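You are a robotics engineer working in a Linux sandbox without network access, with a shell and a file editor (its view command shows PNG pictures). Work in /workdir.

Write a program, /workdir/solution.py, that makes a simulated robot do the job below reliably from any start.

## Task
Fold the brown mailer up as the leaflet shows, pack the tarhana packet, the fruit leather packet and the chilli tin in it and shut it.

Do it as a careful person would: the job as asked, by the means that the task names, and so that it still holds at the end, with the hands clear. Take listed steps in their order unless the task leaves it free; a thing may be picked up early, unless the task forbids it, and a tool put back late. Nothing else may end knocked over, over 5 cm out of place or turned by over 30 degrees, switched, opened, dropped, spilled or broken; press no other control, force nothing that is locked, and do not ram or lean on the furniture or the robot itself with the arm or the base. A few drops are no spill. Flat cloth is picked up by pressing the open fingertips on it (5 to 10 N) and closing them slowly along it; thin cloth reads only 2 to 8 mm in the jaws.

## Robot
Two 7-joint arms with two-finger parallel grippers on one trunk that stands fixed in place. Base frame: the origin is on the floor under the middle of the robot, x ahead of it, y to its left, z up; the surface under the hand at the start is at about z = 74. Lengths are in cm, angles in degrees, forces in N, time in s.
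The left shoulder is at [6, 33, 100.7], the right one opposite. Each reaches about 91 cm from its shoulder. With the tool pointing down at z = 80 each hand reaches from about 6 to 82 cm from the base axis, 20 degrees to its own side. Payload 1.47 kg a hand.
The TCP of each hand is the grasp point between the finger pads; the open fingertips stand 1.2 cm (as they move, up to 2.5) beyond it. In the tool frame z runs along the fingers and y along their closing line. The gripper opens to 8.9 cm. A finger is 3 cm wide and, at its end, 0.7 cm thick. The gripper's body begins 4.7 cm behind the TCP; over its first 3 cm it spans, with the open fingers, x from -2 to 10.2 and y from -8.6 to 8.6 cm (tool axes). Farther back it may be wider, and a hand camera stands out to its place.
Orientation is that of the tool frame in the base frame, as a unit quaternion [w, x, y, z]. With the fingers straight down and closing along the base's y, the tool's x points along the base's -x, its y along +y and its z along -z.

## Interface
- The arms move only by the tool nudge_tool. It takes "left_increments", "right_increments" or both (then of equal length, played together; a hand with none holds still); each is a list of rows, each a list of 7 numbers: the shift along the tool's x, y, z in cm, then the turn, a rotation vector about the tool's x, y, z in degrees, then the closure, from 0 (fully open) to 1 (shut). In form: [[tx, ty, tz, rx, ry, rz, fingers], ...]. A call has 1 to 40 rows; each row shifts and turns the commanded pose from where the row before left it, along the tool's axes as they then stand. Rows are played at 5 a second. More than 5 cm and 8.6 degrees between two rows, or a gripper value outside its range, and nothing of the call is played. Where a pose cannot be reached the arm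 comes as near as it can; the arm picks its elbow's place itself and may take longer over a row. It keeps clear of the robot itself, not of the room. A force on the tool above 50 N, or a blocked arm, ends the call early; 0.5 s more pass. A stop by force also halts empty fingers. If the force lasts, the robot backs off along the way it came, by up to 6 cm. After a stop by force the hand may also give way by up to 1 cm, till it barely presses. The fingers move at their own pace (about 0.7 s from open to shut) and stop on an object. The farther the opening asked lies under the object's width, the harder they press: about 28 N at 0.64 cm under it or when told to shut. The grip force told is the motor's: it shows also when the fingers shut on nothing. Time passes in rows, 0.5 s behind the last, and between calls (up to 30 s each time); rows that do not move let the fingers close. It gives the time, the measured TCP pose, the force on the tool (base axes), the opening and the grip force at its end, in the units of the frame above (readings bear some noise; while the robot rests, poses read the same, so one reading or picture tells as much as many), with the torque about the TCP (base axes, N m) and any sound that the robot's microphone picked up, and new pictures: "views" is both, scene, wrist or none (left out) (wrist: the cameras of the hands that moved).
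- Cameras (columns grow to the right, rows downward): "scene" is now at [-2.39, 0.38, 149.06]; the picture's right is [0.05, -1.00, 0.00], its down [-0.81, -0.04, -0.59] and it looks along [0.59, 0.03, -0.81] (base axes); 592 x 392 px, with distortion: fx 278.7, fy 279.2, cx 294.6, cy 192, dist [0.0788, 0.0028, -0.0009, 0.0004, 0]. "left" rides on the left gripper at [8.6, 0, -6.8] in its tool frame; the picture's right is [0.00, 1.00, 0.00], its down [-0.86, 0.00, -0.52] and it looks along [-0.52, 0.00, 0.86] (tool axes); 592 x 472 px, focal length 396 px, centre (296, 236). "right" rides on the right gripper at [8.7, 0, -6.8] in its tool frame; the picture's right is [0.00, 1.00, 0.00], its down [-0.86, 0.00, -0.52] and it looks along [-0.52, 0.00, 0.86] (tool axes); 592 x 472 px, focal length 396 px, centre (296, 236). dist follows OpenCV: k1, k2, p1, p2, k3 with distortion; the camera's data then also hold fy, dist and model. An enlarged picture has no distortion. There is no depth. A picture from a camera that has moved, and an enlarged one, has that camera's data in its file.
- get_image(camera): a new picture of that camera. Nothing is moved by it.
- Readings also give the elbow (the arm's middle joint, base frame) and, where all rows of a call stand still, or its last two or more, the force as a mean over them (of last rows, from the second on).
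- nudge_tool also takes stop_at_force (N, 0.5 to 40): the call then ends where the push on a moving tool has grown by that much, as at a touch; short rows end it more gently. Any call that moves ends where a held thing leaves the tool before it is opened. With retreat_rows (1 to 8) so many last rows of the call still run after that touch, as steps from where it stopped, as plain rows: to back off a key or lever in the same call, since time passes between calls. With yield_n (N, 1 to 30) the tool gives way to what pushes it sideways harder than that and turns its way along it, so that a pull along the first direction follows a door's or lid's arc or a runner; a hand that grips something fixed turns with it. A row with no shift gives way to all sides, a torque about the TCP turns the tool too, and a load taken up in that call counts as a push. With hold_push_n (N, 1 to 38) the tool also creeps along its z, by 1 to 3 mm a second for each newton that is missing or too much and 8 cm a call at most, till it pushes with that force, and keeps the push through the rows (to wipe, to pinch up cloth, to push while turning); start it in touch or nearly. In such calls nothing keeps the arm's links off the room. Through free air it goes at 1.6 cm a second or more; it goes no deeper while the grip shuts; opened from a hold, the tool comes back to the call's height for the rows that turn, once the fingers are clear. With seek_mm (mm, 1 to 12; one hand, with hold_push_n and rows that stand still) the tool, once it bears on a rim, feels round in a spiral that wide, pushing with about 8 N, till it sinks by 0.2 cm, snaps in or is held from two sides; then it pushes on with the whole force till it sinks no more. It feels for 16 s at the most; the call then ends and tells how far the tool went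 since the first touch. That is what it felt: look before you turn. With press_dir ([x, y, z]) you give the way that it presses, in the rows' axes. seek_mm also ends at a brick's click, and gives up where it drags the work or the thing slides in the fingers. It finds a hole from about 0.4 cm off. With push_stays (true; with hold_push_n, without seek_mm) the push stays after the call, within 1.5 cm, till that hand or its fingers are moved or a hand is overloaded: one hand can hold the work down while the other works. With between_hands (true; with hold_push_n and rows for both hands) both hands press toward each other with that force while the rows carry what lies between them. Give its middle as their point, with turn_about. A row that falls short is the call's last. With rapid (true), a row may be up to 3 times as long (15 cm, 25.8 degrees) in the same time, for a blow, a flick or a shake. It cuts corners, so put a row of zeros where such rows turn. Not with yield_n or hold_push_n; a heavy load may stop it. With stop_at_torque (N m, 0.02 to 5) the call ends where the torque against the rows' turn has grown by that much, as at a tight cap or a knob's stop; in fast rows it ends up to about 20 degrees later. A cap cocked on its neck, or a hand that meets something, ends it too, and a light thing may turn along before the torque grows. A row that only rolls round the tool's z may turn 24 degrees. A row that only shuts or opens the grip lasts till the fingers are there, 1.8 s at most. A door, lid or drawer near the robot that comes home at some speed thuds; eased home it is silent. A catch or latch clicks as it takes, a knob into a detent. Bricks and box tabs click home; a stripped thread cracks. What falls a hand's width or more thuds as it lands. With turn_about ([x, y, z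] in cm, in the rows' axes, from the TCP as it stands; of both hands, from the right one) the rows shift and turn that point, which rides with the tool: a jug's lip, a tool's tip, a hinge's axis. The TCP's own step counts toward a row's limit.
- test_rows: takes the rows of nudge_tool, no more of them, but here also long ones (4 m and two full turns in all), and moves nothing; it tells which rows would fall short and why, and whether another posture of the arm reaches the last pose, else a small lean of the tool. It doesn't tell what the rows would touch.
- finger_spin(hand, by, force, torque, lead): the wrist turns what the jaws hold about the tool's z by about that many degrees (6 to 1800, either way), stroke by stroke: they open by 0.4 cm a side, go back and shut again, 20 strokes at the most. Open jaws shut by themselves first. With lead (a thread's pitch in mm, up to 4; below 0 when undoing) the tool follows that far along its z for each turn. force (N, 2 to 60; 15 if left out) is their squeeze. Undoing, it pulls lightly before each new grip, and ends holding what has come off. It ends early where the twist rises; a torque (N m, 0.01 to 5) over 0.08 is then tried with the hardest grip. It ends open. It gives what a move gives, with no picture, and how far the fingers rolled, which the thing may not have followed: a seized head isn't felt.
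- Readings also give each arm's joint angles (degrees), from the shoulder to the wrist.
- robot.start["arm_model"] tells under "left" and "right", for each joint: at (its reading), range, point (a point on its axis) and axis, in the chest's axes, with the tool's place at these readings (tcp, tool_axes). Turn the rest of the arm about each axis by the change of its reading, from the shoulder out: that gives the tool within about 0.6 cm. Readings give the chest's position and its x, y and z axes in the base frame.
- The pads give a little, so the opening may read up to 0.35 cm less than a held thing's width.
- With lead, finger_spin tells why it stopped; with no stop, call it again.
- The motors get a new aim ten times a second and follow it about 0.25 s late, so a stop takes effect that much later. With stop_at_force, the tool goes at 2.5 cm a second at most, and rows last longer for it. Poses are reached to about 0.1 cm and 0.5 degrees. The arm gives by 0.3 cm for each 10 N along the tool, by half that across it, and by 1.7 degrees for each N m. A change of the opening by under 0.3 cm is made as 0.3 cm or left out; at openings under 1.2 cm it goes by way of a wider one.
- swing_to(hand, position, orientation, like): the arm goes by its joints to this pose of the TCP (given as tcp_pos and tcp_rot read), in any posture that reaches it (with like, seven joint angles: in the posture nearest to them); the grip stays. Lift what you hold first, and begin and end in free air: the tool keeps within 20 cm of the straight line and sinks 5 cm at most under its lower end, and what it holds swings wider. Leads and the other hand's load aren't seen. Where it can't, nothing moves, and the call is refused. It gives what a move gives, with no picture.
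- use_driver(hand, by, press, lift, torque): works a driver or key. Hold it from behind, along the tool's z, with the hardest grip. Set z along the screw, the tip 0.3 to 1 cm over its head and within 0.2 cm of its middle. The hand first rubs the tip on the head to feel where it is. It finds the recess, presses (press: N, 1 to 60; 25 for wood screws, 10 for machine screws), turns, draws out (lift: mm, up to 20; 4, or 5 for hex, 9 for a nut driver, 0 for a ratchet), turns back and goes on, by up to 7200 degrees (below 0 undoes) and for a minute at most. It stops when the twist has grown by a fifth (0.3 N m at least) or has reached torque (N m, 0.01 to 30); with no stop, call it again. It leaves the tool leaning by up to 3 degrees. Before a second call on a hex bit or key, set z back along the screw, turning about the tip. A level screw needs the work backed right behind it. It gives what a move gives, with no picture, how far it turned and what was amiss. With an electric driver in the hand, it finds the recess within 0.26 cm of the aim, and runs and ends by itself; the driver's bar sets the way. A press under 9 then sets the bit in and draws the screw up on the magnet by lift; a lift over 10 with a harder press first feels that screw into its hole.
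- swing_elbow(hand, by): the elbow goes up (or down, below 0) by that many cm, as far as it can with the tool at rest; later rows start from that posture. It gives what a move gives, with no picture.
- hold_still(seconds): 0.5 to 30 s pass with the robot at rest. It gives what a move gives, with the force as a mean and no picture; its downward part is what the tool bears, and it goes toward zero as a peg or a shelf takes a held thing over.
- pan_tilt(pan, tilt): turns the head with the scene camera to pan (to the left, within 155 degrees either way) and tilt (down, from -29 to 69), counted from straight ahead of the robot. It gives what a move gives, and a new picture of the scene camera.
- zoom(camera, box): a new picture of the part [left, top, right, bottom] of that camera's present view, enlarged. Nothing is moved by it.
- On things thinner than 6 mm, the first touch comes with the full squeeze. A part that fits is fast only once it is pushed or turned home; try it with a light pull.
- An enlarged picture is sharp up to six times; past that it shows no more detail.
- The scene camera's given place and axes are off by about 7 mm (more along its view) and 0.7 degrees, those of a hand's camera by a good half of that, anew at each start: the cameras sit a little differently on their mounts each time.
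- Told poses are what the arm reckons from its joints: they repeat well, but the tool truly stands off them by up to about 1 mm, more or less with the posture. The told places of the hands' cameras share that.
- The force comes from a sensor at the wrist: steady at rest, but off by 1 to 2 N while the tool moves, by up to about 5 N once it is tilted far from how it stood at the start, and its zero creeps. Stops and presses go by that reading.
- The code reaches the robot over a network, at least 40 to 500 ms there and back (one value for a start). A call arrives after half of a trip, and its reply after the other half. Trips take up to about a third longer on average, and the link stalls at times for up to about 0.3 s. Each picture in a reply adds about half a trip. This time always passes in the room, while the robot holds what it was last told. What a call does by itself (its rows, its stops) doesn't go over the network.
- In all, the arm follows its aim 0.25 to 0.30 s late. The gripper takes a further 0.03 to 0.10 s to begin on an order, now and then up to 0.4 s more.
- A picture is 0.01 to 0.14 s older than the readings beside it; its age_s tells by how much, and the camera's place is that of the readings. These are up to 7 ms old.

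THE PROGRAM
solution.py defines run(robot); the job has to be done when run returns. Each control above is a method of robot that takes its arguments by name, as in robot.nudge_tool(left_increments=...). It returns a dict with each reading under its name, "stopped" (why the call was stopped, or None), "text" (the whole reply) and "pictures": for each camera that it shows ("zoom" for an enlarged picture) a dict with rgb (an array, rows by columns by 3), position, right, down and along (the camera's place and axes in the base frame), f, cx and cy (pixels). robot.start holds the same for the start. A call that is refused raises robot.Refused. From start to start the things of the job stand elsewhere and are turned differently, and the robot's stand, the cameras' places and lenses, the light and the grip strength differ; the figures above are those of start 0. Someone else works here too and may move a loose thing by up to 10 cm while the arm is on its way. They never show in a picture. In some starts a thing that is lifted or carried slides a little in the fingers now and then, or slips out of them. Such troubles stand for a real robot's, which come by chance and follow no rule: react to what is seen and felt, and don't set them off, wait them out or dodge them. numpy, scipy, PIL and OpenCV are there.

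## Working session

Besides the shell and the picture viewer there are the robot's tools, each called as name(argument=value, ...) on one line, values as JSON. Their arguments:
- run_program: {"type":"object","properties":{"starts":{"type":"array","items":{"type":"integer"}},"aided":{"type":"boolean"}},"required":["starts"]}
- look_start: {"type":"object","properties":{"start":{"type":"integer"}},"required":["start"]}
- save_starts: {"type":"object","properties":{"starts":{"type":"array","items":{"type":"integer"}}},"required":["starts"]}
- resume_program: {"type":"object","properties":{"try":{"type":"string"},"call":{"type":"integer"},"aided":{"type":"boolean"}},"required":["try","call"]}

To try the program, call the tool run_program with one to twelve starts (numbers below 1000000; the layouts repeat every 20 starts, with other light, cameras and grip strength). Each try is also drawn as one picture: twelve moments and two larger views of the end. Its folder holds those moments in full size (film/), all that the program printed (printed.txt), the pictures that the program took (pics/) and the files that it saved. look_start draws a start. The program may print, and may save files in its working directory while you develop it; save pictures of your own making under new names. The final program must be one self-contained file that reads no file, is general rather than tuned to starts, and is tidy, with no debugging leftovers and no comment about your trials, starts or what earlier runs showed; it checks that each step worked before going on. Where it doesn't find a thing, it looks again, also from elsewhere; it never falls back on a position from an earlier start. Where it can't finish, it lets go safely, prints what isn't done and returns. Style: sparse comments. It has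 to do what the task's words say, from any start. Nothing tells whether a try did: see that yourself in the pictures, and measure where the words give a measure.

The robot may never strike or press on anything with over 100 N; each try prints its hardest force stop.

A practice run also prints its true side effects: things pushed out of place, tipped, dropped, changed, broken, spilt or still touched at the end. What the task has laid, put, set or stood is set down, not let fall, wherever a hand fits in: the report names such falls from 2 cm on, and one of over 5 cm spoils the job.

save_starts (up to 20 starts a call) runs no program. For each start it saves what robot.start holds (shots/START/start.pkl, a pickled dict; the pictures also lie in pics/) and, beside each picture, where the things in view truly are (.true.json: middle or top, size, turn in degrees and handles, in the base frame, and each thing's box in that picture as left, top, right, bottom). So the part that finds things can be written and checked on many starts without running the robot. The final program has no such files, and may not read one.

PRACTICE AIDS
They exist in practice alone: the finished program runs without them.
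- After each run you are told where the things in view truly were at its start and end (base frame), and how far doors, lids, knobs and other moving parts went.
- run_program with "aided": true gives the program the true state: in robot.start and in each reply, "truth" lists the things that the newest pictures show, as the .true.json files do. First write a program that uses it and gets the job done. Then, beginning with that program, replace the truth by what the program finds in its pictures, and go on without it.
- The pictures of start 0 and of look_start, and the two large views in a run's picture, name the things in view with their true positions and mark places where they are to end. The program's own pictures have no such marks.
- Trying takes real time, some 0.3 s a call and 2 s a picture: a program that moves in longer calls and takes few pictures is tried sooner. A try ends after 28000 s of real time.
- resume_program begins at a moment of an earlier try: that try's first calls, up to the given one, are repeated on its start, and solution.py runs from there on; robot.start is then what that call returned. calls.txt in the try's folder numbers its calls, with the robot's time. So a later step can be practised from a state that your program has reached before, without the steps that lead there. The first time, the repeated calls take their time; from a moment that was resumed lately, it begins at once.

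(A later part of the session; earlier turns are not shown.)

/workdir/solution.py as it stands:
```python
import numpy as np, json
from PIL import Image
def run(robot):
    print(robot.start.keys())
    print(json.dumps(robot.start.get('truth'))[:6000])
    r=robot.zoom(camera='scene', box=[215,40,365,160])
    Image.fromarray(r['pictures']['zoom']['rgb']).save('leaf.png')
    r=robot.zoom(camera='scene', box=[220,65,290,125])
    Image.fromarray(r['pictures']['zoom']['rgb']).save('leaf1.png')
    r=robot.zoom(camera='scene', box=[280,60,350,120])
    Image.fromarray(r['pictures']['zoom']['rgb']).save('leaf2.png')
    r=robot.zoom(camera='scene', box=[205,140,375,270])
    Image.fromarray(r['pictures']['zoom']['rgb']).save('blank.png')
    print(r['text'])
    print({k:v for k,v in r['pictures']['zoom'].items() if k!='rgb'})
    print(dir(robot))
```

run_program(starts=[17], aided=true)

```text
start 17: the program ran to its end; ended at 1 s after 4 calls; force stops 0; side effects: none; picture: runs/002_start17/film.png
truly, at the start (base frame, cm): brown mailer middle [48.2, -0.2, 74.1], turned -83.0 degrees; tarhana packet middle [72.9, 29.4, 75.4], turned 54.0 degrees; brown mailer inside top [48.6, -0.2, 74.3], turned -83.0 degrees; fruit leather packet middle [57.0, 27.2, 75.0], turned -46.0 degrees; chilli tin middle [43.9, -41.4, 75.5], turned -164.0 degrees; brown mailer right front ear middle [41.0, -12.9, 74.1], turned to -0.0 degrees (shut 90.0, open 0.0); brown mailer right inner wall middle [50.5, -18.3, 74.1], turned to 0.0 degrees (shut 90.0, open 0.0); brown mailer right wall top middle [50.1, -15.3, 74.1], turned to 0.0 degrees (shut 90.0, open 0.0); brown mailer right outer wall middle [49.7, -12.2, 74.1], turned to 0.0 degrees (shut 90.0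, open 0.0); brown mailer left inner wall middle [45.9, 17.9, 74.1], turned to 0.0 degrees (shut 90.0, open 0.0); brown mailer left wall top middle [46.3, 14.9, 74.1], turned to 0.0 degrees (shut 90.0, open 0.0); brown mailer left outer wall middle [46.7, 11.8, 74.1], turned to 0.0 degrees (shut 90.0, open 0.0); brown mailer left front ear middle [38.0, 10.3, 74.1], turned to -0.0 degrees (shut 90.0, open 0.0); brown mailer front wall middle [39.4, -1.3, 74.1], turned to 0.0 degrees (shut 90.0, open 0.0); brown mailer left back ear middle [55.5, 12.5, 74.1], turned to 0.0 degrees (shut 90.0, open 0.0); brown mailer right back ear middle [58.4, -10.7, 74.1], turned to 0.0 degrees (shut 90.0, open 0.0)
truly, at the end (base frame, cm): brown mailer middle [48.2, -0.2, 74.1], turned -83.0 degrees; tarhana packet middle [72.9, 29.4, 75.4], turned 54.0 degrees; brown mailer inside top [48.6, -0.2, 74.3], turned -83.0 degrees; fruit leather packet middle [57.0, 27.2, 75.0], turned -46.0 degrees; chilli tin middle [43.9, -41.4, 75.5], turned -164.0 degrees; brown mailer right front ear middle [41.0, -12.9, 74.1], turned to -0.0 degrees (shut 90.0, open 0.0); brown mailer right inner wall middle [50.5, -18.3, 74.1], turned to 0.0 degrees (shut 90.0, open 0.0); brown mailer right wall top middle [50.1, -15.3, 74.1], turned to 0.0 degrees (shut 90.0, open 0.0); brown mailer right outer wall middle [49.7, -12.2, 74.1], turned to 0.0 degrees (shut 90.0, open 0.0); brown mailer left inner wall middle [45.9, 17.9, 74.1], turned to 0.0 degrees (shut 90.0, open 0.0); brown mailer left wall top middle [46.3, 14.9, 74.1], turned to 0.0 degrees (shut 90.0, open 0.0); brown mailer left outer wall middle [46.7, 11.8, 74.1], turned to 0.0 degrees (shut 90.0, open 0.0); brown mailer left front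 ear middle [38.0, 10.3, 74.1], turned to -0.0 degrees (shut 90.0, open 0.0); brown mailer front wall middle [39.4, -1.3, 74.1], turned to 0.0 degrees (shut 90.0, open 0.0); brown mailer left back ear middle [55.5, 12.5, 74.1], turned to 0.0 degrees (shut 90.0, open 0.0); brown mailer right back ear middle [58.4, -10.7, 74.1], turned to 0.0 degrees (shut 90.0, open 0.0)
truly, parts that move: brown mailer right front ear turns from 90 (shut) to 0 (open) degrees: -0 at the start, -0 to -0 on the way, -0 at the end; brown mailer right inner wall turns from 90 (shut) to 0 (open) degrees: 0 at the start, 0 to 0 on the way, 0 at the end; brown mailer right wall top turns from 90 (shut) to 0 (open) degrees: 0 at the start, 0 to 0 on the way, 0 at the end; brown mailer right outer wall turns from 90 (shut) to 0 (open) degrees: 0 at the start, 0 to 0 on the way, 0 at the end; brown mailer left inner wall turns from 90 (shut) to 0 (open) degrees: 0 at the start, 0 to 0 on the way, 0 at the end; brown mailer left wall top turns from 90 (shut) to 0 (open) degrees: 0 at the start, 0 to 0 on the way, 0 at the end; brown mailer left outer wall turns from 90 (shut) to 0 (open) degrees: 0 at the start, 0 to 0 on the way, 0 at the end; brown mailer left front ear turns from 90 (shut) to 0 (open) degrees: -0 at the start, -0 to -0 on the way, -0 at the end
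0.1, -15.3, 74.1], "moves": "turns", "axis": [-0.99, -0.13, 0.0], "pivot": [50.1, -14.9, 74.1], "now": 0.0, "shut_open": [90.0, 0.0]}, {"name": "brown mailer right outer wall", "centre": [49.7, -12.2, 74.1], "moves": "turns", "axis": [-0.99, -0.13, 0.0], "pivot": [49.4, -9.5, 74.1], "now": 0.0, "shut_open": [90.0, 0.0]}, {"name": "brown mailer left inner wall", "centre": [45.9, 17.9, 74.1], "handles": [[45.7, 19.8, 74.1]], "moves": "turns", "axis": [0.99, 0.13, 0.0], "pivot": [46.3, 15.2, 74.1], "now": 0.0, "shut_open": [90.0, 0.0]}, {"name": "brown mailer left wall top", "centre": [46.3, 14.9, 74.1], "moves": "turns", "axis": [0.99, 0.13, 0.0], "pivot": [46.4, 14.5, 74.1], "now": 0.0, "shut_open": [90.0, 0.0]}, {"name": "brown mailer left outer wall", "centre": [46.7, 11.8, 74.1], "moves": "turns", "axis": [0.99, 0.13, 0.0], "pivot": [47.1, 9.0, 74.1], "now": 0.0, "shut_open": [90.0, 0.0]}, {"name": "brown mailer left front ear", "centre": [38.0, 10.3, 74.1], "handles": [[38.2, 12.6, 74.1]], "moves": "turns", "axis": [0.99, 0.13, 0.0], "pivot": [38.2, 7.6, 74.1], "now": -0.0, "shut_open": [90.0, 0.0]}, {"name": "brown mailer front wall", "centre": [39.4, -1.3, 74.1], "moves": "turns", "axis": [-0.13, 0.99, 0.0], "pivot": [42.1, -1.0, 74.1], "now": 0.0, "shut_open": [90.0, 0.0]}, {"name": "brown mailer left back ear", "centre": [55.5, 12.5, 74.1], "handles": [[54.8, 14.7, 74.1]], "moves": "turns", "axis": [0.99, 0.13, 0.0], "pivot": [56.0, 9.8, 74.1], "now": 0.0, "shut_open": [90.0, 0.0]}, {"name": "brown mailer right back ear", "centre": [58.4, -10.7, 74.1], "handles": [[58.3, -13.0, 74.1]], "moves": "turns", "axis": [-0.99, -0.13, 0.0], "pivot": [58.2, -8.0, 74.1], "now": 0.0, "shut_open": [90.0, 0.0]}]
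3.04 times; it has an f, cx and cy of its own
{'position': array([ -2.11,  -0.42, 149.43]), 'right': array([-0.052 , -0.9986,  0.    ]), 'down': array([-0.7776,  0.0405, -0.6274]), 'along': array([ 0.6266, -0.0326, -0.7787]), 'f': 909.1, 'cx': 309.7, 'cy': 157.1, 'age_s': 0.019}
['Refused', '__class__', '__copy__', '__deepcopy__', '__delattr__', '__dict__', '__dir__', '__doc__', '__eq__', '__firstlineno__', '__format__', '__ge__', '__getattr__', '__getattribute__', '__getstate__', '__gt__', '__hash__', '__init__', '__init_subclass__', '__le__', '__lt__', '__module__', '__ne__', '__new__', '__reduce__', '__reduce_ex__', '__repr__', '__setattr__', '__sizeof__', '__static_attributes__', '__str__', '__subclasshook__', '__weakref__', '_answer', '_n', 'start']
```

```bash
cd /workdir; ls -R runs | head -40; cd runs/002_start17; python3 -c "
from PIL import Image
a=[Image.open(f) for f in ['leaf.png','leaf1.png','leaf2.png','blank.png']]
print([i.size for i in a])
W=Image.new('RGB',(1200,1050))
for i,im in enumerate(a): W.paste(im,((i%2)*600,(i//2)*520))
W.save('../../v/a.png')
"; head -c 1500 printed.txt
```

```text
runs:
002_start17

runs/002_start17:
blank.png
calls.txt
film
film.png
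leaf.png
leaf1.png
leaf2.png
pics
printed.txt
solution.py

runs/002_start17/film:
00_0s.png
01_0s.png
02_0s.png
03_0s.png
04_0s.png
05_0s.png
06_1s.png
07_1s.png
08_1s.png
09_1s.png
10_1s.png
11_1s.png

runs/002_start17/pics:
000_left.json
000_left.png
000_right.json
000_right.png
000_scene.json
000_scene.png
001_zoom.json
001_zoom.png
002_zoom.json
002_zoom.png
[(592, 393), (592, 393), (592, 393), (592, 393)]
dict_keys(['stopped', 'text', 'clock', 'left_tcp_pos', 'left_tcp_rot', 'left_ft_force', 'left_torque', 'left_opening', 'left_gripper_force', 'left_joint angles', 'left_elbow', 'right_tcp_pos', 'right_tcp_rot', 'right_ft_force', 'right_torque', 'right_opening', 'right_gripper_force', 'right_joint angles', 'right_elbow', 'chest position', 'chest axes', 'head pan, tilt', 'truth', 'pictures', 'arm_model'])
[{"name": "brown mailer", "centre": [48.2, -0.2, 74.1], "size": [18.6, 12.3, 0.3], "yaw": -83.0, "tilt": 0, "foot_top_z": [74.0, 74.3]}, {"name": "tarhana packet", "centre": [72.9, 29.4, 75.4], "size": [9.5, 5.2, 2.8], "yaw": 54.0, "tilt": 0, "foot_top_z": [74.0, 76.8]}, {"name": "brown mailer inside", "top": [48.6, -0.2, 74.3], "size": [14.2, 9.6], "yaw": -83.0}, {"name": "fruit leather packet", "centre": [57.0, 27.2, 75.0], "size": [9.5, 4.0, 2.0], "yaw": -46.0, "tilt": 0, "foot_top_z": [74.0, 76.0]}, {"name": "chilli tin", "centre": [43.9, -41.4, 75.5], "size": [5.2, 5.2, 3.0], "yaw": -164.0, "tilt": 0, "foot_top_z": [74.0, 77.0]}, {"name": "brown mailer right front ear", "centre": [41.0, -12.9, 74.1], "handles": [[41.7, -15.1, 74.1]], "moves": "turns", "axis": [-0.99, -0.13, 0.0], "pivot": [40.4, -10.3, 74.1], "now": -0.0, "shut_open": [90.0, 0.0]}, {"name": "brown mailer right inner wall", "centre": [50.5, -18.3, 74.1], "handles": [[50.7, -20.2, 74.1]], "moves":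 "turns", "axis": [-0.99, -0.13, 0.0], "pivot": [50.2, -15.6, 74.1], "now": 0.0, "shut_open": [90.0, 0.0]}, {"nam
```

View /workdir/v/a.png

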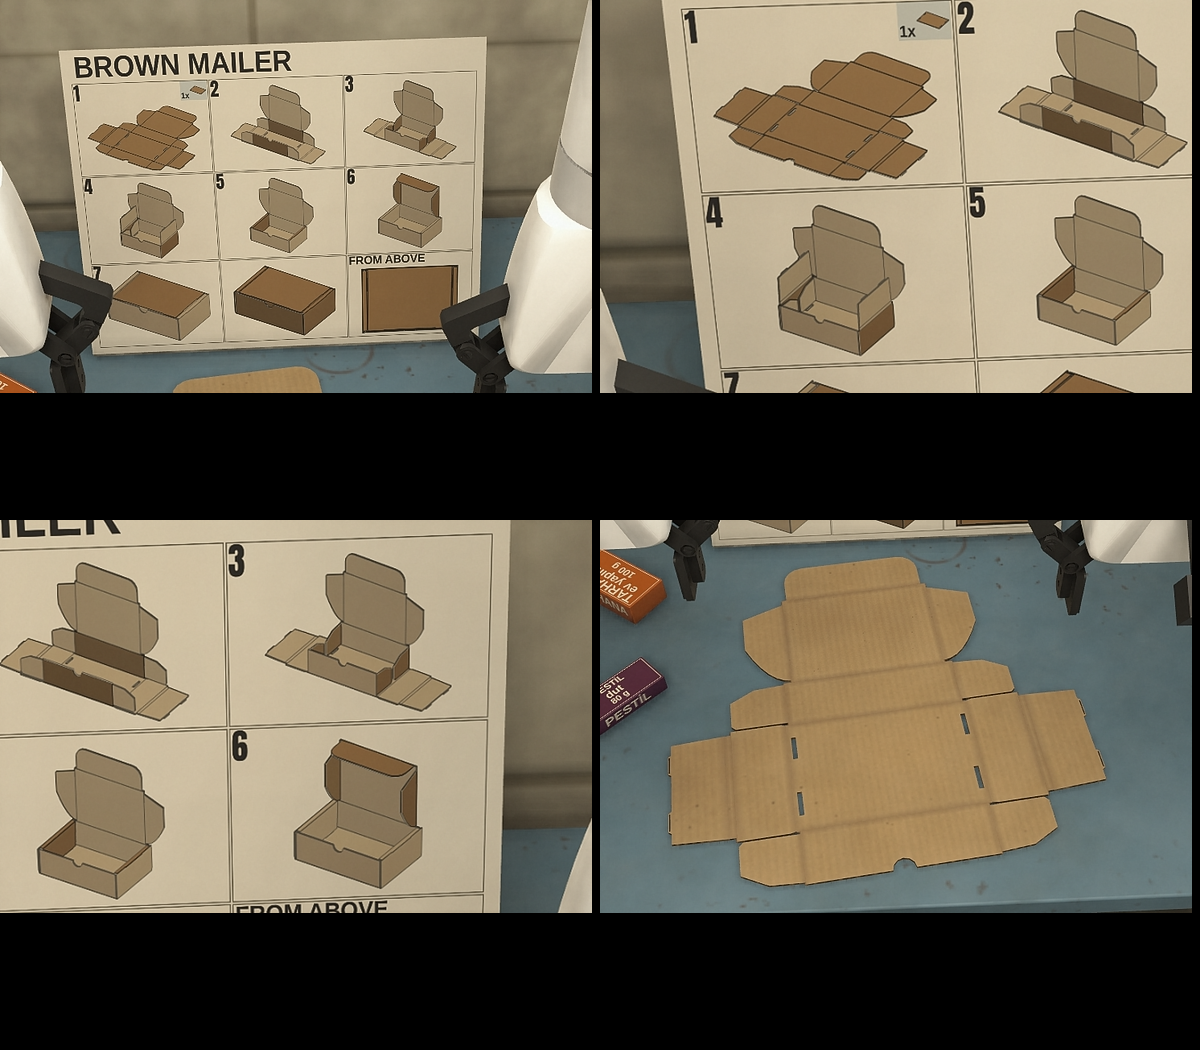

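```bash
cd /workdir; cat > geo.py <<'EOF'
import json,pickle,numpy as np,collections
acc=collections.defaultdict(lambda: collections.defaultdict(list))
for s in range(20):
    T={}
    for c in ['scene','left','right']:
        for t in json.load(open(f'shots/{s}/pics/000_{c}.true.json'))['things']: T[t['name']]=t
    m=T['brown mailer']; c=np.array(m['centre']); 
    a=np.radians(m['yaw'])
    # refine yaw from symmetric pairs
    angs=[]
    for n in T:
        if ' right ' in n and n.replace(' right ',' left ') in T:
            d=np.array(T[n]['centre'])-np.array(T[n.replace(' right ',' left ')]['centre'])
            angs.append((np.arctan2(d[1],d[0])-a+np.pi)%(2*np.pi)-np.pi)
    if angs: a+=np.mean(angs)
    R=np.array([[np.cos(a),-np.sin(a),0],[np.sin(a),np.cos(a),0],[0,0,1]])
    c[2]=74
    for n,t in T.items():
        if 'moves' in t:
            for k in ['centre','pivot']: acc[n][k].append(R.T@(np.array(t[k])-c))
            acc[n]['axis'].append(R.T@np.array(t['axis']))
            if 'handles' in t: acc[n]['h'].append(R.T@(np.array(t['handles'][0])-c))
            acc[n]['so'].append(t['shut_open'])
np.set_printoptions(precision=2,suppress=True)
for n in sorted(acc):
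    print(n[13:],len(acc[n]['centre']),{k:np.mean(v,0) for k,v in acc[n].items()}.__repr__().replace('array','').replace('  ',''))
EOF
python3 geo.py
```

```text
back wall 17 {'centre': ([-0.01,8.92,0.1 ]), 'pivot': ([-0.01,6.15,0.1 ]), 'axis': ([1., 0., 0.]), 'so': ([90.,0.])}
front wall 14 {'centre': ([-0.01, -8.87,0.1 ]), 'pivot': ([ 0.01, -6.14,0.1 ]), 'axis': ([-1., -0.,0.]), 'so': ([90.,0.])}
left back ear 10 {'centre': ([-11.74, 8.77, 0.1 ]), 'pivot': ([-8.99,8.97,0.1 ]), 'axis': ([-0.,1.,0.]), 'h': ([-13.95, 8.36, 0.1 ]), 'so': ([90.,0.])}
left front ear 13 {'centre': ([-11.71,-8.77, 0.1 ]), 'pivot': ([-8.99, -8.98,0.1 ]), 'axis': ([-0.,1.,0.]), 'h': ([-13.93,-8.38, 0.1 ]), 'so': ([90.,0.])}
left inner wall 11 {'centre': ([-18.25,-0.02, 0.1 ]), 'pivot': ([-15.53,-0., 0.1 ]), 'axis': ([-0.,1.,0.]), 'h': ([-20.16,-0., 0.1 ]), 'so': ([90.,0.])}
left lid wing 12 {'centre': ([-10.23,17.81, 0.1 ]), 'pivot': ([-8.19, 17.48,0.1 ]), 'axis': ([-0.,1.,0.]), 'h': ([-11.99,19.18, 0.1 ]), 'so': ([90.,0.])}
left outer wall 13 {'centre': ([-12.12,-0., 0.1 ]), 'pivot': ([-9.34, -0.,0.1 ]), 'axis': ([-0.,1.,0.]), 'so': ([90.,0.])}
left wall top 11 {'centre': ([-15.2 ,-0.03, 0.1 ]), 'pivot': ([-14.83,-0.01, 0.1 ]), 'axis': ([-0.,1.,0.]), 'so': ([90.,0.])}
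lid 14 {'centre': ([-0., 17.65,0.1 ]), 'pivot': ([ 0.01, 11.64,0.1 ]), 'axis': ([1., 0., 0.]), 'so': ([90.,0.])}
right back ear 16 {'centre': ([11.72,8.77,0.1 ]), 'pivot': ([8.97, 8.97, 0.1 ]), 'axis': ([ 0., -1.,0.]), 'h': ([13.93,8.37,0.1 ]), 'so': ([90.,0.])}
right front ear 15 {'centre': ([11.72, -8.78,0.1 ]), 'pivot': ([ 9., -8.98,0.1 ]), 'axis': ([ 0., -1.,0.]), 'h': ([13.94, -8.38,0.1 ]), 'so': ([90.,0.])}
right inner wall 15 {'centre': ([18.22, -0.01,0.1 ]), 'pivot': ([15.5 , -0.01,0.1 ]), 'axis': ([ 0., -1.,0.]), 'h': ([20.14, -0.,0.1 ]), 'so': ([90.,0.])}
right lid wing 14 {'centre': ([10.21, 17.81,0.1 ]), 'pivot': ([ 8.19, 17.48,0.1 ]), 'axis': ([ 0., -1.,0.]), 'h': ([12., 19.17,0.1 ]), 'so': ([90.,0.])}
right outer wall 16 {'centre': ([12.1 , -0.02,0.1 ]), 'pivot': ([ 9.31, -0.,0.1 ]), 'axis': ([ 0., -1.,0.]), 'so': ([90.,0.])}
right wall top 16 {'centre': ([15.18, -0.01,0.1 ]), 'pivot': ([14.82, -0.03,0.1 ]), 'axis': ([ 0., -1.,0.]), 'so': ([90.,0.])}
tuck flap 13 {'centre': ([-0.01, 26.02,0.1 ]), 'pivot': ([-0.02, 23.61,0.1 ]), 'axis': ([1., 0., 0.]), 'h': ([-0.02, 27.63,0.1 ]), 'so': ([90.,0.])}
```

View /workdir/runs/002_start17/film.png

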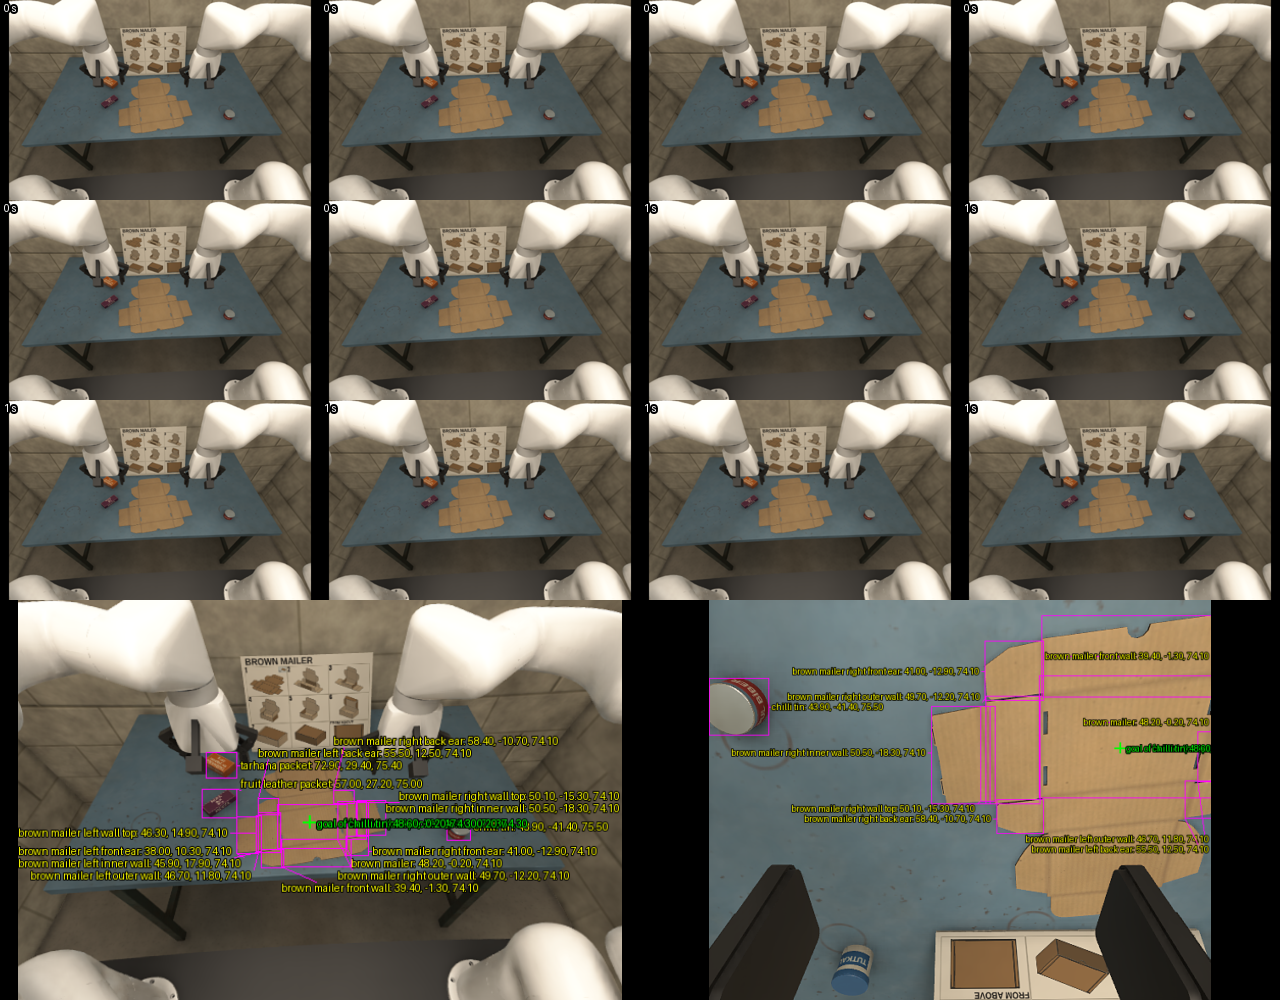

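```bash
cd /workdir; pip list 2>/dev/null | head -40; mkdir -p dev; cat > dev/lib0.py <<'EOF'
import json
import numpy as np
import cv2
from PIL import Image
from scipy.spatial.transform import Rotation as Rot
np.set_printoptions(precision=2, suppress=True, linewidth=200)
A = lambda *a: np.array(a, float)
def unit(v):
    v = np.asarray(v, float); return v / np.linalg.norm(v)
def qmat(q): return Rot.from_quat([q[1], q[2], q[3], q[0]]).as_matrix()
def mquat(R):
    x, y, z, w = Rot.from_matrix(R).as_quat(); return [w, x, y, z]
def rot(axis, deg): return Rot.from_rotvec(unit(axis) * np.radians(deg)).as_matrix()
def orient(z, x):
    z = unit(z); x = unit(np.asarray(x, float) - z * np.dot(x, z))
    return np.column_stack([x, np.cross(z, x), z])
def down(yaw):
    a = np.radians(yaw); return orient([0, 0, -1], [np.cos(a), np.sin(a), 0])
def tipz(grip):
    w = 8.9 * (1 - grip)
    y = w / 2 - 0.89
    return np.sqrt(5.5 ** 2 - y * y) - 3.0
SH = {'front wall':'F','back wall':'B','lid':'lid','tuck flap':'tuck','left front ear':'lfe','right front ear':'rfe','left back ear':'lbe','right back ear':'rbe',
      'left outer wall':'lo','left wall top':'lt','left inner wall':'li','right outer wall':'ro','right wall top':'rt','right inner wall':'ri','left lid wing':'lw','right lid wing':'rw'}
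class Bot:
    def __init__(s, robot):
        s.r = robot; s.last = dict(robot.start); s.cmd = {}; s.grip = {}; s.T = {}; s.n = 0; s.calls = 0
        for h in ('left', 'right'):
            s.sync(h); s.grip[h] = float(np.clip(1 - s.last[h + '_opening'] / 8.88, 0, 1))
            if s.grip[h] > .97: s.grip[h] = 1.
        s.take(robot.start); s.calls = 0
    def take(s, r):
        s.calls += 1
        s.last.update(r)
        if r.get('truth'):
            s.fresh = [t['name'] for t in r['truth']]
            for t in r['truth']: s.T[t['name']] = t
        return r
    def meas(s, h): return np.array(s.last[h + '_tcp_pos']), qmat(s.last[h + '_tcp_rot'])
    def sync(s, h): s.cmd[h] = s.meas(h)
    def F(s, h): return np.array(s.last[h + '_ft_force'])
    def dense(s, h, way, step, turn):
        p, R = s.cmd[h]; g = s.grip[h]; out = []
        for w in way:
            q = p if w[0] is None else np.asarray(w[0], float); S = R if w[1] is None else w[1]
            k = g if len(w) < 3 or w[2] is None else w[2]
            rv = Rot.from_matrix(R.T @ S).as_rotvec()
            n = max(1, int(np.ceil(max(np.linalg.norm(q - p) / step, np.degrees(np.linalg.norm(rv)) / turn) - 1e-6)))
            for i in range(1, n + 1):
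                out.append((p + (q - p) * i / n, R @ Rot.from_rotvec(rv * i / n).as_matrix(), g + (k - g) * i / n))
            p, R, g = q, S, k
        return out
    def go(s, left=None, right=None, step=3., turn=8., **o):
        P = {h: s.dense(h, w, step, turn) for h, w in (('left', left), ('right', right)) if w is not None}
        n = max(len(v) for v in P.values())
        for v in P.values(): v += [v[-1]] * (n - len(v))
        for i in range(0, n, 40):
            kw = {}
            for h, v in P.items():
                p, R = s.cmd[h]; rows = []
                for q, S, g in v[i:i + 40]:
                    rows.append([float(x) for x in (*(R.T @ (q - p)), *np.degrees(Rot.from_matrix(R.T @ S).as_rotvec()), np.clip(g, 0, 1))])
                    p, R = q, S
                kw[h + '_increments'] = rows; s.cmd[h] = (p, R); s.grip[h] = g
            r = s.take(s.r.nudge_tool(**kw, **o))
            if r['stopped'] or 'hold_push_n' in o or 'yield_n' in o:
                for h in P: s.sync(h)
            if r['stopped']: break
        return r
    def swing(s, h, p, R, like=None):
        kw = {} if like is None else {'like': list(like)}
        r = s.take(s.r.swing_to(hand=h, position=[float(x) for x in p], orientation=[float(x) for x in mquat(R)], **kw)); s.sync(h); return r
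    def ang(s):
        return ' '.join('%s=%.0f' % (k, s.T['brown mailer ' + n]['now']) + ('' if 'brown mailer ' + n in s.fresh else '?') for n, k in SH.items() if 'brown mailer ' + n in s.T and abs(s.T['brown mailer ' + n]['now']) > .5)
    def say(s, tag, h=None):
        m = s.T.get('brown mailer', {})
        t = '[%d] %.0fs %s | %s | M %s %s t%s' % (s.calls, s.last['clock'], tag, s.ang(), m.get('centre'), m.get('yaw'), m.get('tilt'))
        for k in ([h] if h else []):
            t += ' | %s p%s e%s F%s' % (k[0], s.meas(k)[0], s.meas(k)[0] - s.cmd[k][0], s.F(k))
        if s.last.get('stopped'): t += ' STOP ' + str(s.last['stopped'])[:80]
        print(t)
    def snap(s, name, at=None, half=60, cam='scene'):
        if at is None: r = s.take(s.r.get_image(camera=cam)); im = r['pictures'][cam]['rgb']
        else:
            c = s.r.start['pictures'].get('scene') if not hasattr(s, 'scam') else s.scam
            if c is None: c = s.take(s.r.get_image(camera='scene'))['pictures']['scene']
            s.scam = c
            d = np.asarray(at) - c['position']; z = d @ c['along']
            x, y = c['cx'] + c['f'] * (d @ c['right']) / z, c['cy'] + c['f'] * (d @ c['down']) / z
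            r = s.take(s.r.zoom(camera='scene', box=[int(max(0, x - half)), int(max(0, y - half * .66)), int(min(592, x + half)), int(min(392, y + half * .66))])); im = r['pictures']['zoom']['rgb']
        s.n += 1
        Image.fromarray(im).save('s%02d_%s.png' % (s.n, name)); return r
    def frame(s):
        m = s.T['brown mailer']; s.c = A(m['centre'][0], m['centre'][1], 74.); s.M = rot([0, 0, 1], m['yaw'])
    def W(s, u, v, w): return s.c + s.M @ A(u, v, w)
    def tip(s, p, R, g=1., off=(0, 0, 0)):
        """way point with the fingertips' middle (plus tool offset) at mailer point p, tool axes R in the mailer frame"""
        S = s.M @ R
        return (s.W(*p) - S @ (A(0, 0, tipz(g)) + A(*off)), S, g)
EOF
cat > dev/e1.py <<'EOF'
def run(robot):
    b = Bot(robot); b.frame()
    c = robot.start['pictures']['scene']
    # left camera looks at the right gripper side-on
    b.go(right=[(A(48,-8,95), down(180), 0)], left=[(A(43,22,104), down(180), 0)])
    b.say('a','right')
    b.go(right=[(None, down(90)), (None, down(0))])
    print(b.last['text'])
    R = orient(c['down']*1.0, c['along'])
    p = c['position'] + c['along']*45 + c['down']*3 + c['right']*6
    b.snap('open', at=b.meas('right')[0]+A(0,0,4), half=50)
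    b.go(right=[(None,None,1),(None,None,1)])
    b.snap('shut', at=b.meas('right')[0]+A(0,0,4), half=50)
    b.go(left=[(A(48,25,100), down(-90), 0),(A(48,20,92), orient([0,-1,-.6],[0,0,1]), 0)])
    print(b.last['text'])
    b.snap('l1', cam='left')
    b.go(right=[(None, down(90))])
    b.snap('l2', cam='left')
    b.go(right=[(None, None, 0),(None, None, 0)])
    b.snap('l3', cam='left')
    b.go(right=[(A(48,-28,85), down(0), 1)])
    r=b.go(right=[(A(48,-28,75), down(0), 1)], step=.5, stop_at_force=5)
    print(r['text'])
    b.say('touch','right')
    for i in range(3):
        b.go(right=[(b.cmd['right'][0]-A(0,0,.2),None),(None,None),(None,None)]); b.say('dn','right')
    for i in range(2):
        b.go(right=[(None,None),(None,None)]); b.say('still','right')
    for i in range(5):
        b.go(right=[(b.cmd['right'][0]+A(0,0,.2),None),(None,None),(None,None)]); b.say('up','right')
EOF
cat > mk.sh <<'EOF'
#!/bin/bash
cd /workdir; cat "$@" > solution.py; python3 -m py_compile solution.py
EOF
chmod +x mk.sh; ./mk.sh dev/lib0.py dev/e1.py
cat > sheet.py <<'EOF'
import sys,glob,os
from PIL import Image, ImageDraw
d=sys.argv[1]
if d=='last': d=sorted(glob.glob('/workdir/runs/*'),key=lambda p:(int(os.path.basename(p).split('_')[0]),p))[-1]
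elif not os.path.isdir(d): d=glob.glob('/workdir/runs/'+d+'*')[0]
pat=sys.argv[2] if len(sys.argv)>2 else 's*.png'
cols=int(sys.argv[3]) if len(sys.argv)>3 else 3
sc=float(sys.argv[4]) if len(sys.argv)>4 else .75
fs=[f for p in pat.split(',') for f in sorted(glob.glob(d+'/'+p))]
ims=[Image.open(f).convert('RGB') for f in fs]
w=int(max(i.size[0] for i in ims)*sc); h=int(max(i.size[1] for i in ims)*sc)
W=Image.new('RGB',(w*cols,h*((len(ims)+cols-1)//cols)))
for k,(f,i) in enumerate(zip(fs,ims)):
    i=i.resize((int(i.size[0]*sc),int(i.size[1]*sc)),Image.LANCZOS); ImageDraw.Draw(i).text((3,3),os.path.basename(f)[:-4],fill=(255,255,0))
    W.paste(i,((k%cols)*w,(k//cols)*h))
W.save('/workdir/v/a.png'); print(d,len(fs),W.size)
EOF
```

```text
(no output)
```

run_program(starts=[17], aided=true)

```text
start 17: the program ran to its end; ended at 39 s after 23 calls; force stops 0; side effects: none; picture: runs/003_start17/film.png
truly, at the start (base frame, cm): brown mailer middle [48.2, -0.2, 74.1], turned -83.0 degrees; tarhana packet middle [72.9, 29.4, 75.4], turned 54.0 degrees; brown mailer inside top [48.6, -0.2, 74.3], turned -83.0 degrees; fruit leather packet middle [57.0, 27.2, 75.0], turned -46.0 degrees; chilli tin middle [43.9, -41.4, 75.5], turned -164.0 degrees; brown mailer right front ear middle [41.0, -12.9, 74.1], turned to -0.0 degrees (shut 90.0, open 0.0); brown mailer right inner wall middle [50.5, -18.3, 74.1], turned to 0.0 degrees (shut 90.0, open 0.0); brown mailer right wall top middle [50.1, -15.3, 74.1], turned to 0.0 degrees (shut 90.0, open 0.0); brown mailer right outer wall middle [49.7, -12.2, 74.1], turned to 0.0 degrees (shut 90.0, open 0.0); brown mailer left inner wall middle [45.9, 17.9, 74.1], turned to 0.0 degrees (shut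 90.0, open 0.0); brown mailer left wall top middle [46.3, 14.9, 74.1], turned to 0.0 degrees (shut 90.0, open 0.0); brown mailer left outer wall middle [46.7, 11.8, 74.1], turned to 0.0 degrees (shut 90.0, open 0.0); brown mailer left front ear middle [38.0, 10.3, 74.1], turned to -0.0 degrees (shut 90.0, open 0.0); brown mailer front wall middle [39.4, -1.3, 74.1], turned to 0.0 degrees (shut 90.0, open 0.0); brown mailer left back ear middle [55.5, 12.5, 74.1], turned to 0.0 degrees (shut 90.0, open 0.0); brown mailer right back ear middle [58.4, -10.7, 74.1], turned to 0.0 degrees (shut 90.0, open 0.0)
truly, at the end (base frame, cm): brown mailer middle [48.2, -0.2, 74.1], turned -83.0 degrees; tarhana packet middle [72.9, 29.4, 75.4], turned 54.0 degrees; brown mailer inside top [48.6, -0.2, 74.3], turned -83.0 degrees; fruit leather packet middle [57.0, 27.2, 75.0], turned -46.0 degrees; brown mailer right inner wall middle [50.5, -18.3, 74.1], turned to 0.0 degrees (shut 90.0, open 0.0); brown mailer right wall top middle [50.1, -15.3, 74.1], turned to 0.0 degrees (shut 90.0, open 0.0); brown mailer right outer wall middle [49.7, -12.2, 74.1], turned to 0.0 degrees (shut 90.0, open 0.0); brown mailer right front ear middle [41.0, -12.9, 74.1], turned to -0.0 degrees (shut 90.0, open 0.0); brown mailer left inner wall middle [45.9, 17.9, 74.1], turned to 0.0 degrees (shut 90.0, open 0.0); brown mailer left wall top middle [46.3, 14.9, 74.1], turned to 0.0 degrees (shut 90.0, open 0.0); brown mailer left outer wall middle [46.7, 11.8, 74.1], turned to 0.0 degrees (shut 90.0, open 0.0); brown mailer right back ear middle [58.4, -10.7, 74.1], turned to 0.0 degrees (shut 90.0, open 0.0); brown mailer left back ear middle [55.5, 12.5, 74.1], turned to 0.0 degrees (shut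 90.0, open 0.0); brown mailer left front ear middle [38.0, 10.3, 74.1], turned to -0.0 degrees (shut 90.0, open 0.0); brown mailer left lid wing middle [64.6, 12.2, 74.1], turned to 0.0 degrees (shut 90.0, open 0.0); brown mailer back wall middle [57.1, 0.9, 74.1], turned to -0.0 degrees (shut 90.0, open 0.0)
truly, parts that move: brown mailer right front ear turns from 90 (shut) to 0 (open) degrees: -0 at the start, -0 to -0 on the way, -0 at the end; brown mailer right inner wall turns from 90 (shut) to 0 (open) degrees: 0 at the start, 0 to 0 on the way, 0 at the end; brown mailer right wall top turns from 90 (shut) to 0 (open) degrees: 0 at the start, 0 to 0 on the way, 0 at the end; brown mailer right outer wall turns from 90 (shut) to 0 (open) degrees: 0 at the start, 0 to 0 on the way, 0 at the end; brown mailer left inner wall turns from 90 (shut) to 0 (open) degrees: 0 at the start, 0 to 0 on the way, 0 at the end; brown mailer left wall top turns from 90 (shut) to 0 (open) degrees: 0 at the start, 0 to 0 on the way, 0 at the end; brown mailer left outer wall turns from 90 (shut) to 0 (open) degrees: 0 at the start, 0 to 0 on the way, 0 at the end; brown mailer left front ear turns from 90 (shut) to 0 (open) degrees: -0 at the start, -0 to -0 on the way, -0 at the end
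ht_elbow: [5.92, -14.0, 123.61]
left joints allow a turn about the tool's z of: [30.0, -310.0]
chest position: [0.01, 0.0, 100.7]
chest axes: [[1.0, 0.0, -0.0001], [0.0, 1.0, 0.0], [0.0001, 0.0, 1.0]]
head pan, tilt: [-3.0, 51.1]
clock: 26.7
left_tcp_pos: [48.05, 20.0, 92.06]
left_tcp_rot: [0.348, 0.617, -0.616, 0.346]
left_ft_force: [0.0, 0.2, 0.0]
left_torque: [-0.06, -0.05, -0.01]
left_opening: 8.88
left_gripper_force: 0.0
left_joint angles: [19.9, 6.6, -28.9, 131.2, 64.3, 75.3, -136.2]
left_elbow: [14.3, 32.7, 129.3]
right_tcp_pos: [48.0, -27.98, 76.47]
right_tcp_rot: [-0.002, 1.0, 0.003, -0.002]
right_ft_force: [0.0, -0.2, 0.7]
right_torque: [0.02, 0.03, 0.0]
right_opening: 0.0
right_gripper_force: 22.4
right_joint angles: [75.6, 36.4, -67.0, 134.7, 53.3, 43.3, -31.2]
right_elbow: [15.4, -15.7, 123.11]
right joints allow a turn about the tool's z of: [220.0, -170.0]
chest position: [-0.0, 0.0, 100.7]
chest axes: [[1.0, 0.0, 0.0], [0.0, 1.0, 0.0], [0.0, 0.0, 1.0]]
head pan, tilt: [-3.0, 51.1]
stopped in row 19 (right hand): the force on the tool changed by as much as was asked; the commanded pose now lies on the row's line, as far along as the tool got
[13] 27s touch |  | M [48.2, -0.2, 74.1] -83.0 t0 | r p[ 48.   -27.98  76.47] e[0. 0. 0.] F[ 0.  -0.2  0.7] STOP stopped in row 19 (right hand): the force on the tool changed by as much as was 
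[14] 28s dn |  | M [48.2, -0.2, 74.1] -83.0 t0 | r p[ 48.01 -27.98  76.46] e[0.01 0.   0.19] F[-2.5  0.1  6. ]
[15] 29s dn |  | M [48.2, -0.2, 74.1] -83.0 t0 | r p[ 48.01 -27.98  76.46] e[0.01 0.   0.39] F[-4.8  0.3 11.4]
[16] 30s dn |  | M [48.2, -0.2, 74.1] -83.0 t0 | r p[ 48.01 -27.99  76.46] e[ 0.01 -0.01  0.59] F[-7.1  0.7 16.8]
[17] 31s still |  | M [48.2, -0.2, 74.1] -83.0 t0 | r p[ 48.01 -27.99  76.46] e[ 0.01 -0.01  0.59] F[-7.   0.7 16.8]
[18] 32s still |  | M [48.2, -0.2, 74.1] -83.0 t0 | r p[ 48.01 -27.99  76.46] e[ 0.01 -0.01  0.59] F[-7.   0.6 17. ]
[19] 34s up |  | M [48.2, -0.2, 74.1] -83.0 t0 | r p[ 48.01 -27.98  76.46] e[0.01 0.   0.39] F[-5.   0.4 11.6]
[20] 35s up |  | M [48.2, -0.2, 74.1] -83.0 t0 | r p[ 48.01 -27.98  76.46] e[0.01 0.   0.19] F[-2.6  0.1  6.2]
[21] 36s up |  | M [48.2, -0.2, 74.1] -83.0 t0 | r p[ 48.01 -27.98  76.47] e[0.01 0.   0.  ] F[ 0.1 -0.3  0.5]
[22] 37s up |  | M [48.2, -0.2, 74.1] -83.0 t0 | r p[ 47.97 -27.99  76.66] e[-0.03 -0.01 -0.01] F[ 0.3 -0.4 -0.1]
[23] 38s up |  | M [48.2, -0.2, 74.1] -83.0 t0 | r p[ 47.98 -27.97  76.87] e[-0.02  0.01  0.  ] F[ 0.3  0.  -0.3]
```

```bash
cd /workdir; python3 sheet.py last 's*.png' 3 .9; head -30 runs/003_start17/printed.txt | grep -E "joint|tcp"; cat runs/003_start17/calls.txt | cut -c1-150 | head
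```

```text
/workdir/runs/003_start17 5 (1596, 848)
left_tcp_pos: [42.96, 22.0, 103.96]
left_tcp_rot: [0.0, 0.0, 1.0, 0.0]
left_joint angles: [36.9, -19.0, -17.4, 123.2, -5.8, 75.1, -158.2]
right_tcp_pos: [48.03, -8.06, 94.97]
right_tcp_rot: [-0.001, 1.0, -0.002, 0.001]
right_joint angles: [106.1, 38.7, -91.1, 112.0, 40.7, 73.5, 1.4]
right joints allow a turn about the tool's z of: [190.0, -200.0]
left_tcp_pos: [48.12, 20.01, 92.08]
left_tcp_rot: [0.347, 0.616, -0.616, 0.347]
left_joint angles: [19.9, 6.6, -29.0, 131.1, 64.4, 75.4, -136.2]
1 1.8 s nudge_tool
2 7.2 s nudge_tool
3 7.2 s zoom
4 9.0 s nudge_tool
5 9.1 s zoom
6 13.8 s nudge_tool
7 14.0 s get_image
8 17.2 s nudge_tool
9 17.2 s get_image
10 19.1 s nudge_tool
```

View /workdir/v/a.png

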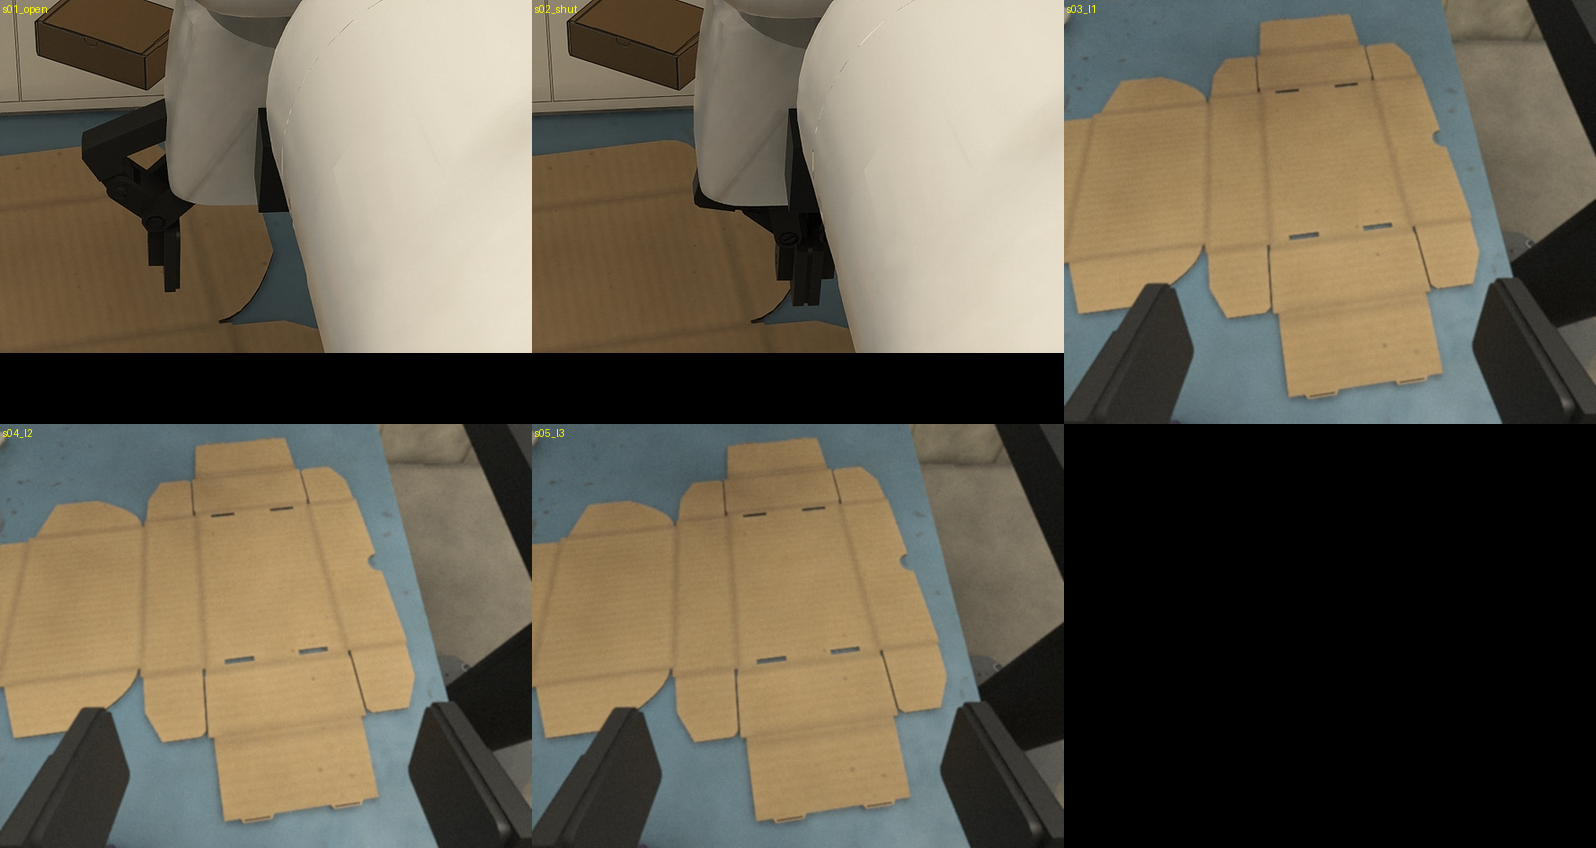

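```bash
cd /workdir; cat > dev/e2.py <<'EOF'
import pickle
def run(robot):
    b = Bot(robot); b.frame()
    keep=[]
    def pic(n):
        r=b.snap(n,cam='left'); keep.append((n,r['pictures']['left'],b.meas('right'),b.last['right_opening']))
    # left camera straight down above (52,-6)
    Rl = orient([0,.52,-.86],[0,1,0]) 
    Rl = orient([0,-.52,-.86],[0,-1,0]) 
    cam = A(50,-4,117)
    b.go(left=[(A(45,25,110), down(-90), 0)], right=[(A(45,-25,100), down(90), 0)])
    b.go(right=[(A(50,-15,92), orient([0,1,-1],[0,1,1])),(A(50,-2,86), orient([0,1,0],[0,0,1]))]); b.say('r','right')
    b.go(left=[(cam-Rl@A(8.6,0,-6.8),Rl)]); b.say('l','left')
    pic('open')
    b.go(right=[(None,None,1),(None,None,1)]); pic('shut')
    b.go(right=[(None, orient([0,1,0],[-1,0,0]))]); b.say('r','right'); pic('side')
    pickle.dump(keep,open('keep.pkl','wb'))
    b.go(left=[(A(45,25,110), down(-90), 1),(A(45,20,100), down(180), 1)])
    b.go(right=[(A(50,-20,96), orient([0,1,-1],[-1,0,0])),(A(50,-25,96), down(180))]); b.say('r','right')
    Rh = orient([.3,0,-1],[0,-1,0])
    b.go(left=[b.tip((-5,0,2),Rh)]); b.say('l','left')
    b.go(left=[b.tip((-5,0,-.5),Rh)],step=.5,stop_at_force=4); b.say('l','left')
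    b.go(left=[(b.cmd['left'][0]-A(0,0,.35),None),(None,None),(None,None)]); b.say('l','left')
    Rs = orient([0,0,-1],[0,-1,0])
    b.go(right=[b.tip((23,0,2),Rs)]); 
    b.go(right=[b.tip((23,0,-.5),Rs)],step=.5,stop_at_force=3); b.say('table','right')
    b.go(right=[b.tip((23,0,.05),Rs)])
    b.go(right=[b.tip((20,0,.05),Rs)],step=.2,stop_at_force=3); b.say('edge','right')
    p=b.M.T@(b.cmd['right'][0]-b.c); print(p)
    r0=p[0]-.7-9.32-.05
    for a in [0,1,2,4,7,10,15,20,30]:
        b.go(right=[b.tip((9.32+.7+r0*np.cos(np.radians(a))-.02*a,0,.05+r0*np.sin(np.radians(a))),Rs),(None,None),(None,None)],step=.3)
        b.snap('a%d'%a,at=b.W(14,0,2),half=45) if a in (0,4,15,30) else 0
        b.say('a%d'%a,'right')
EOF
./mk.sh dev/lib0.py dev/e2.py
```

```text
(no output)
```

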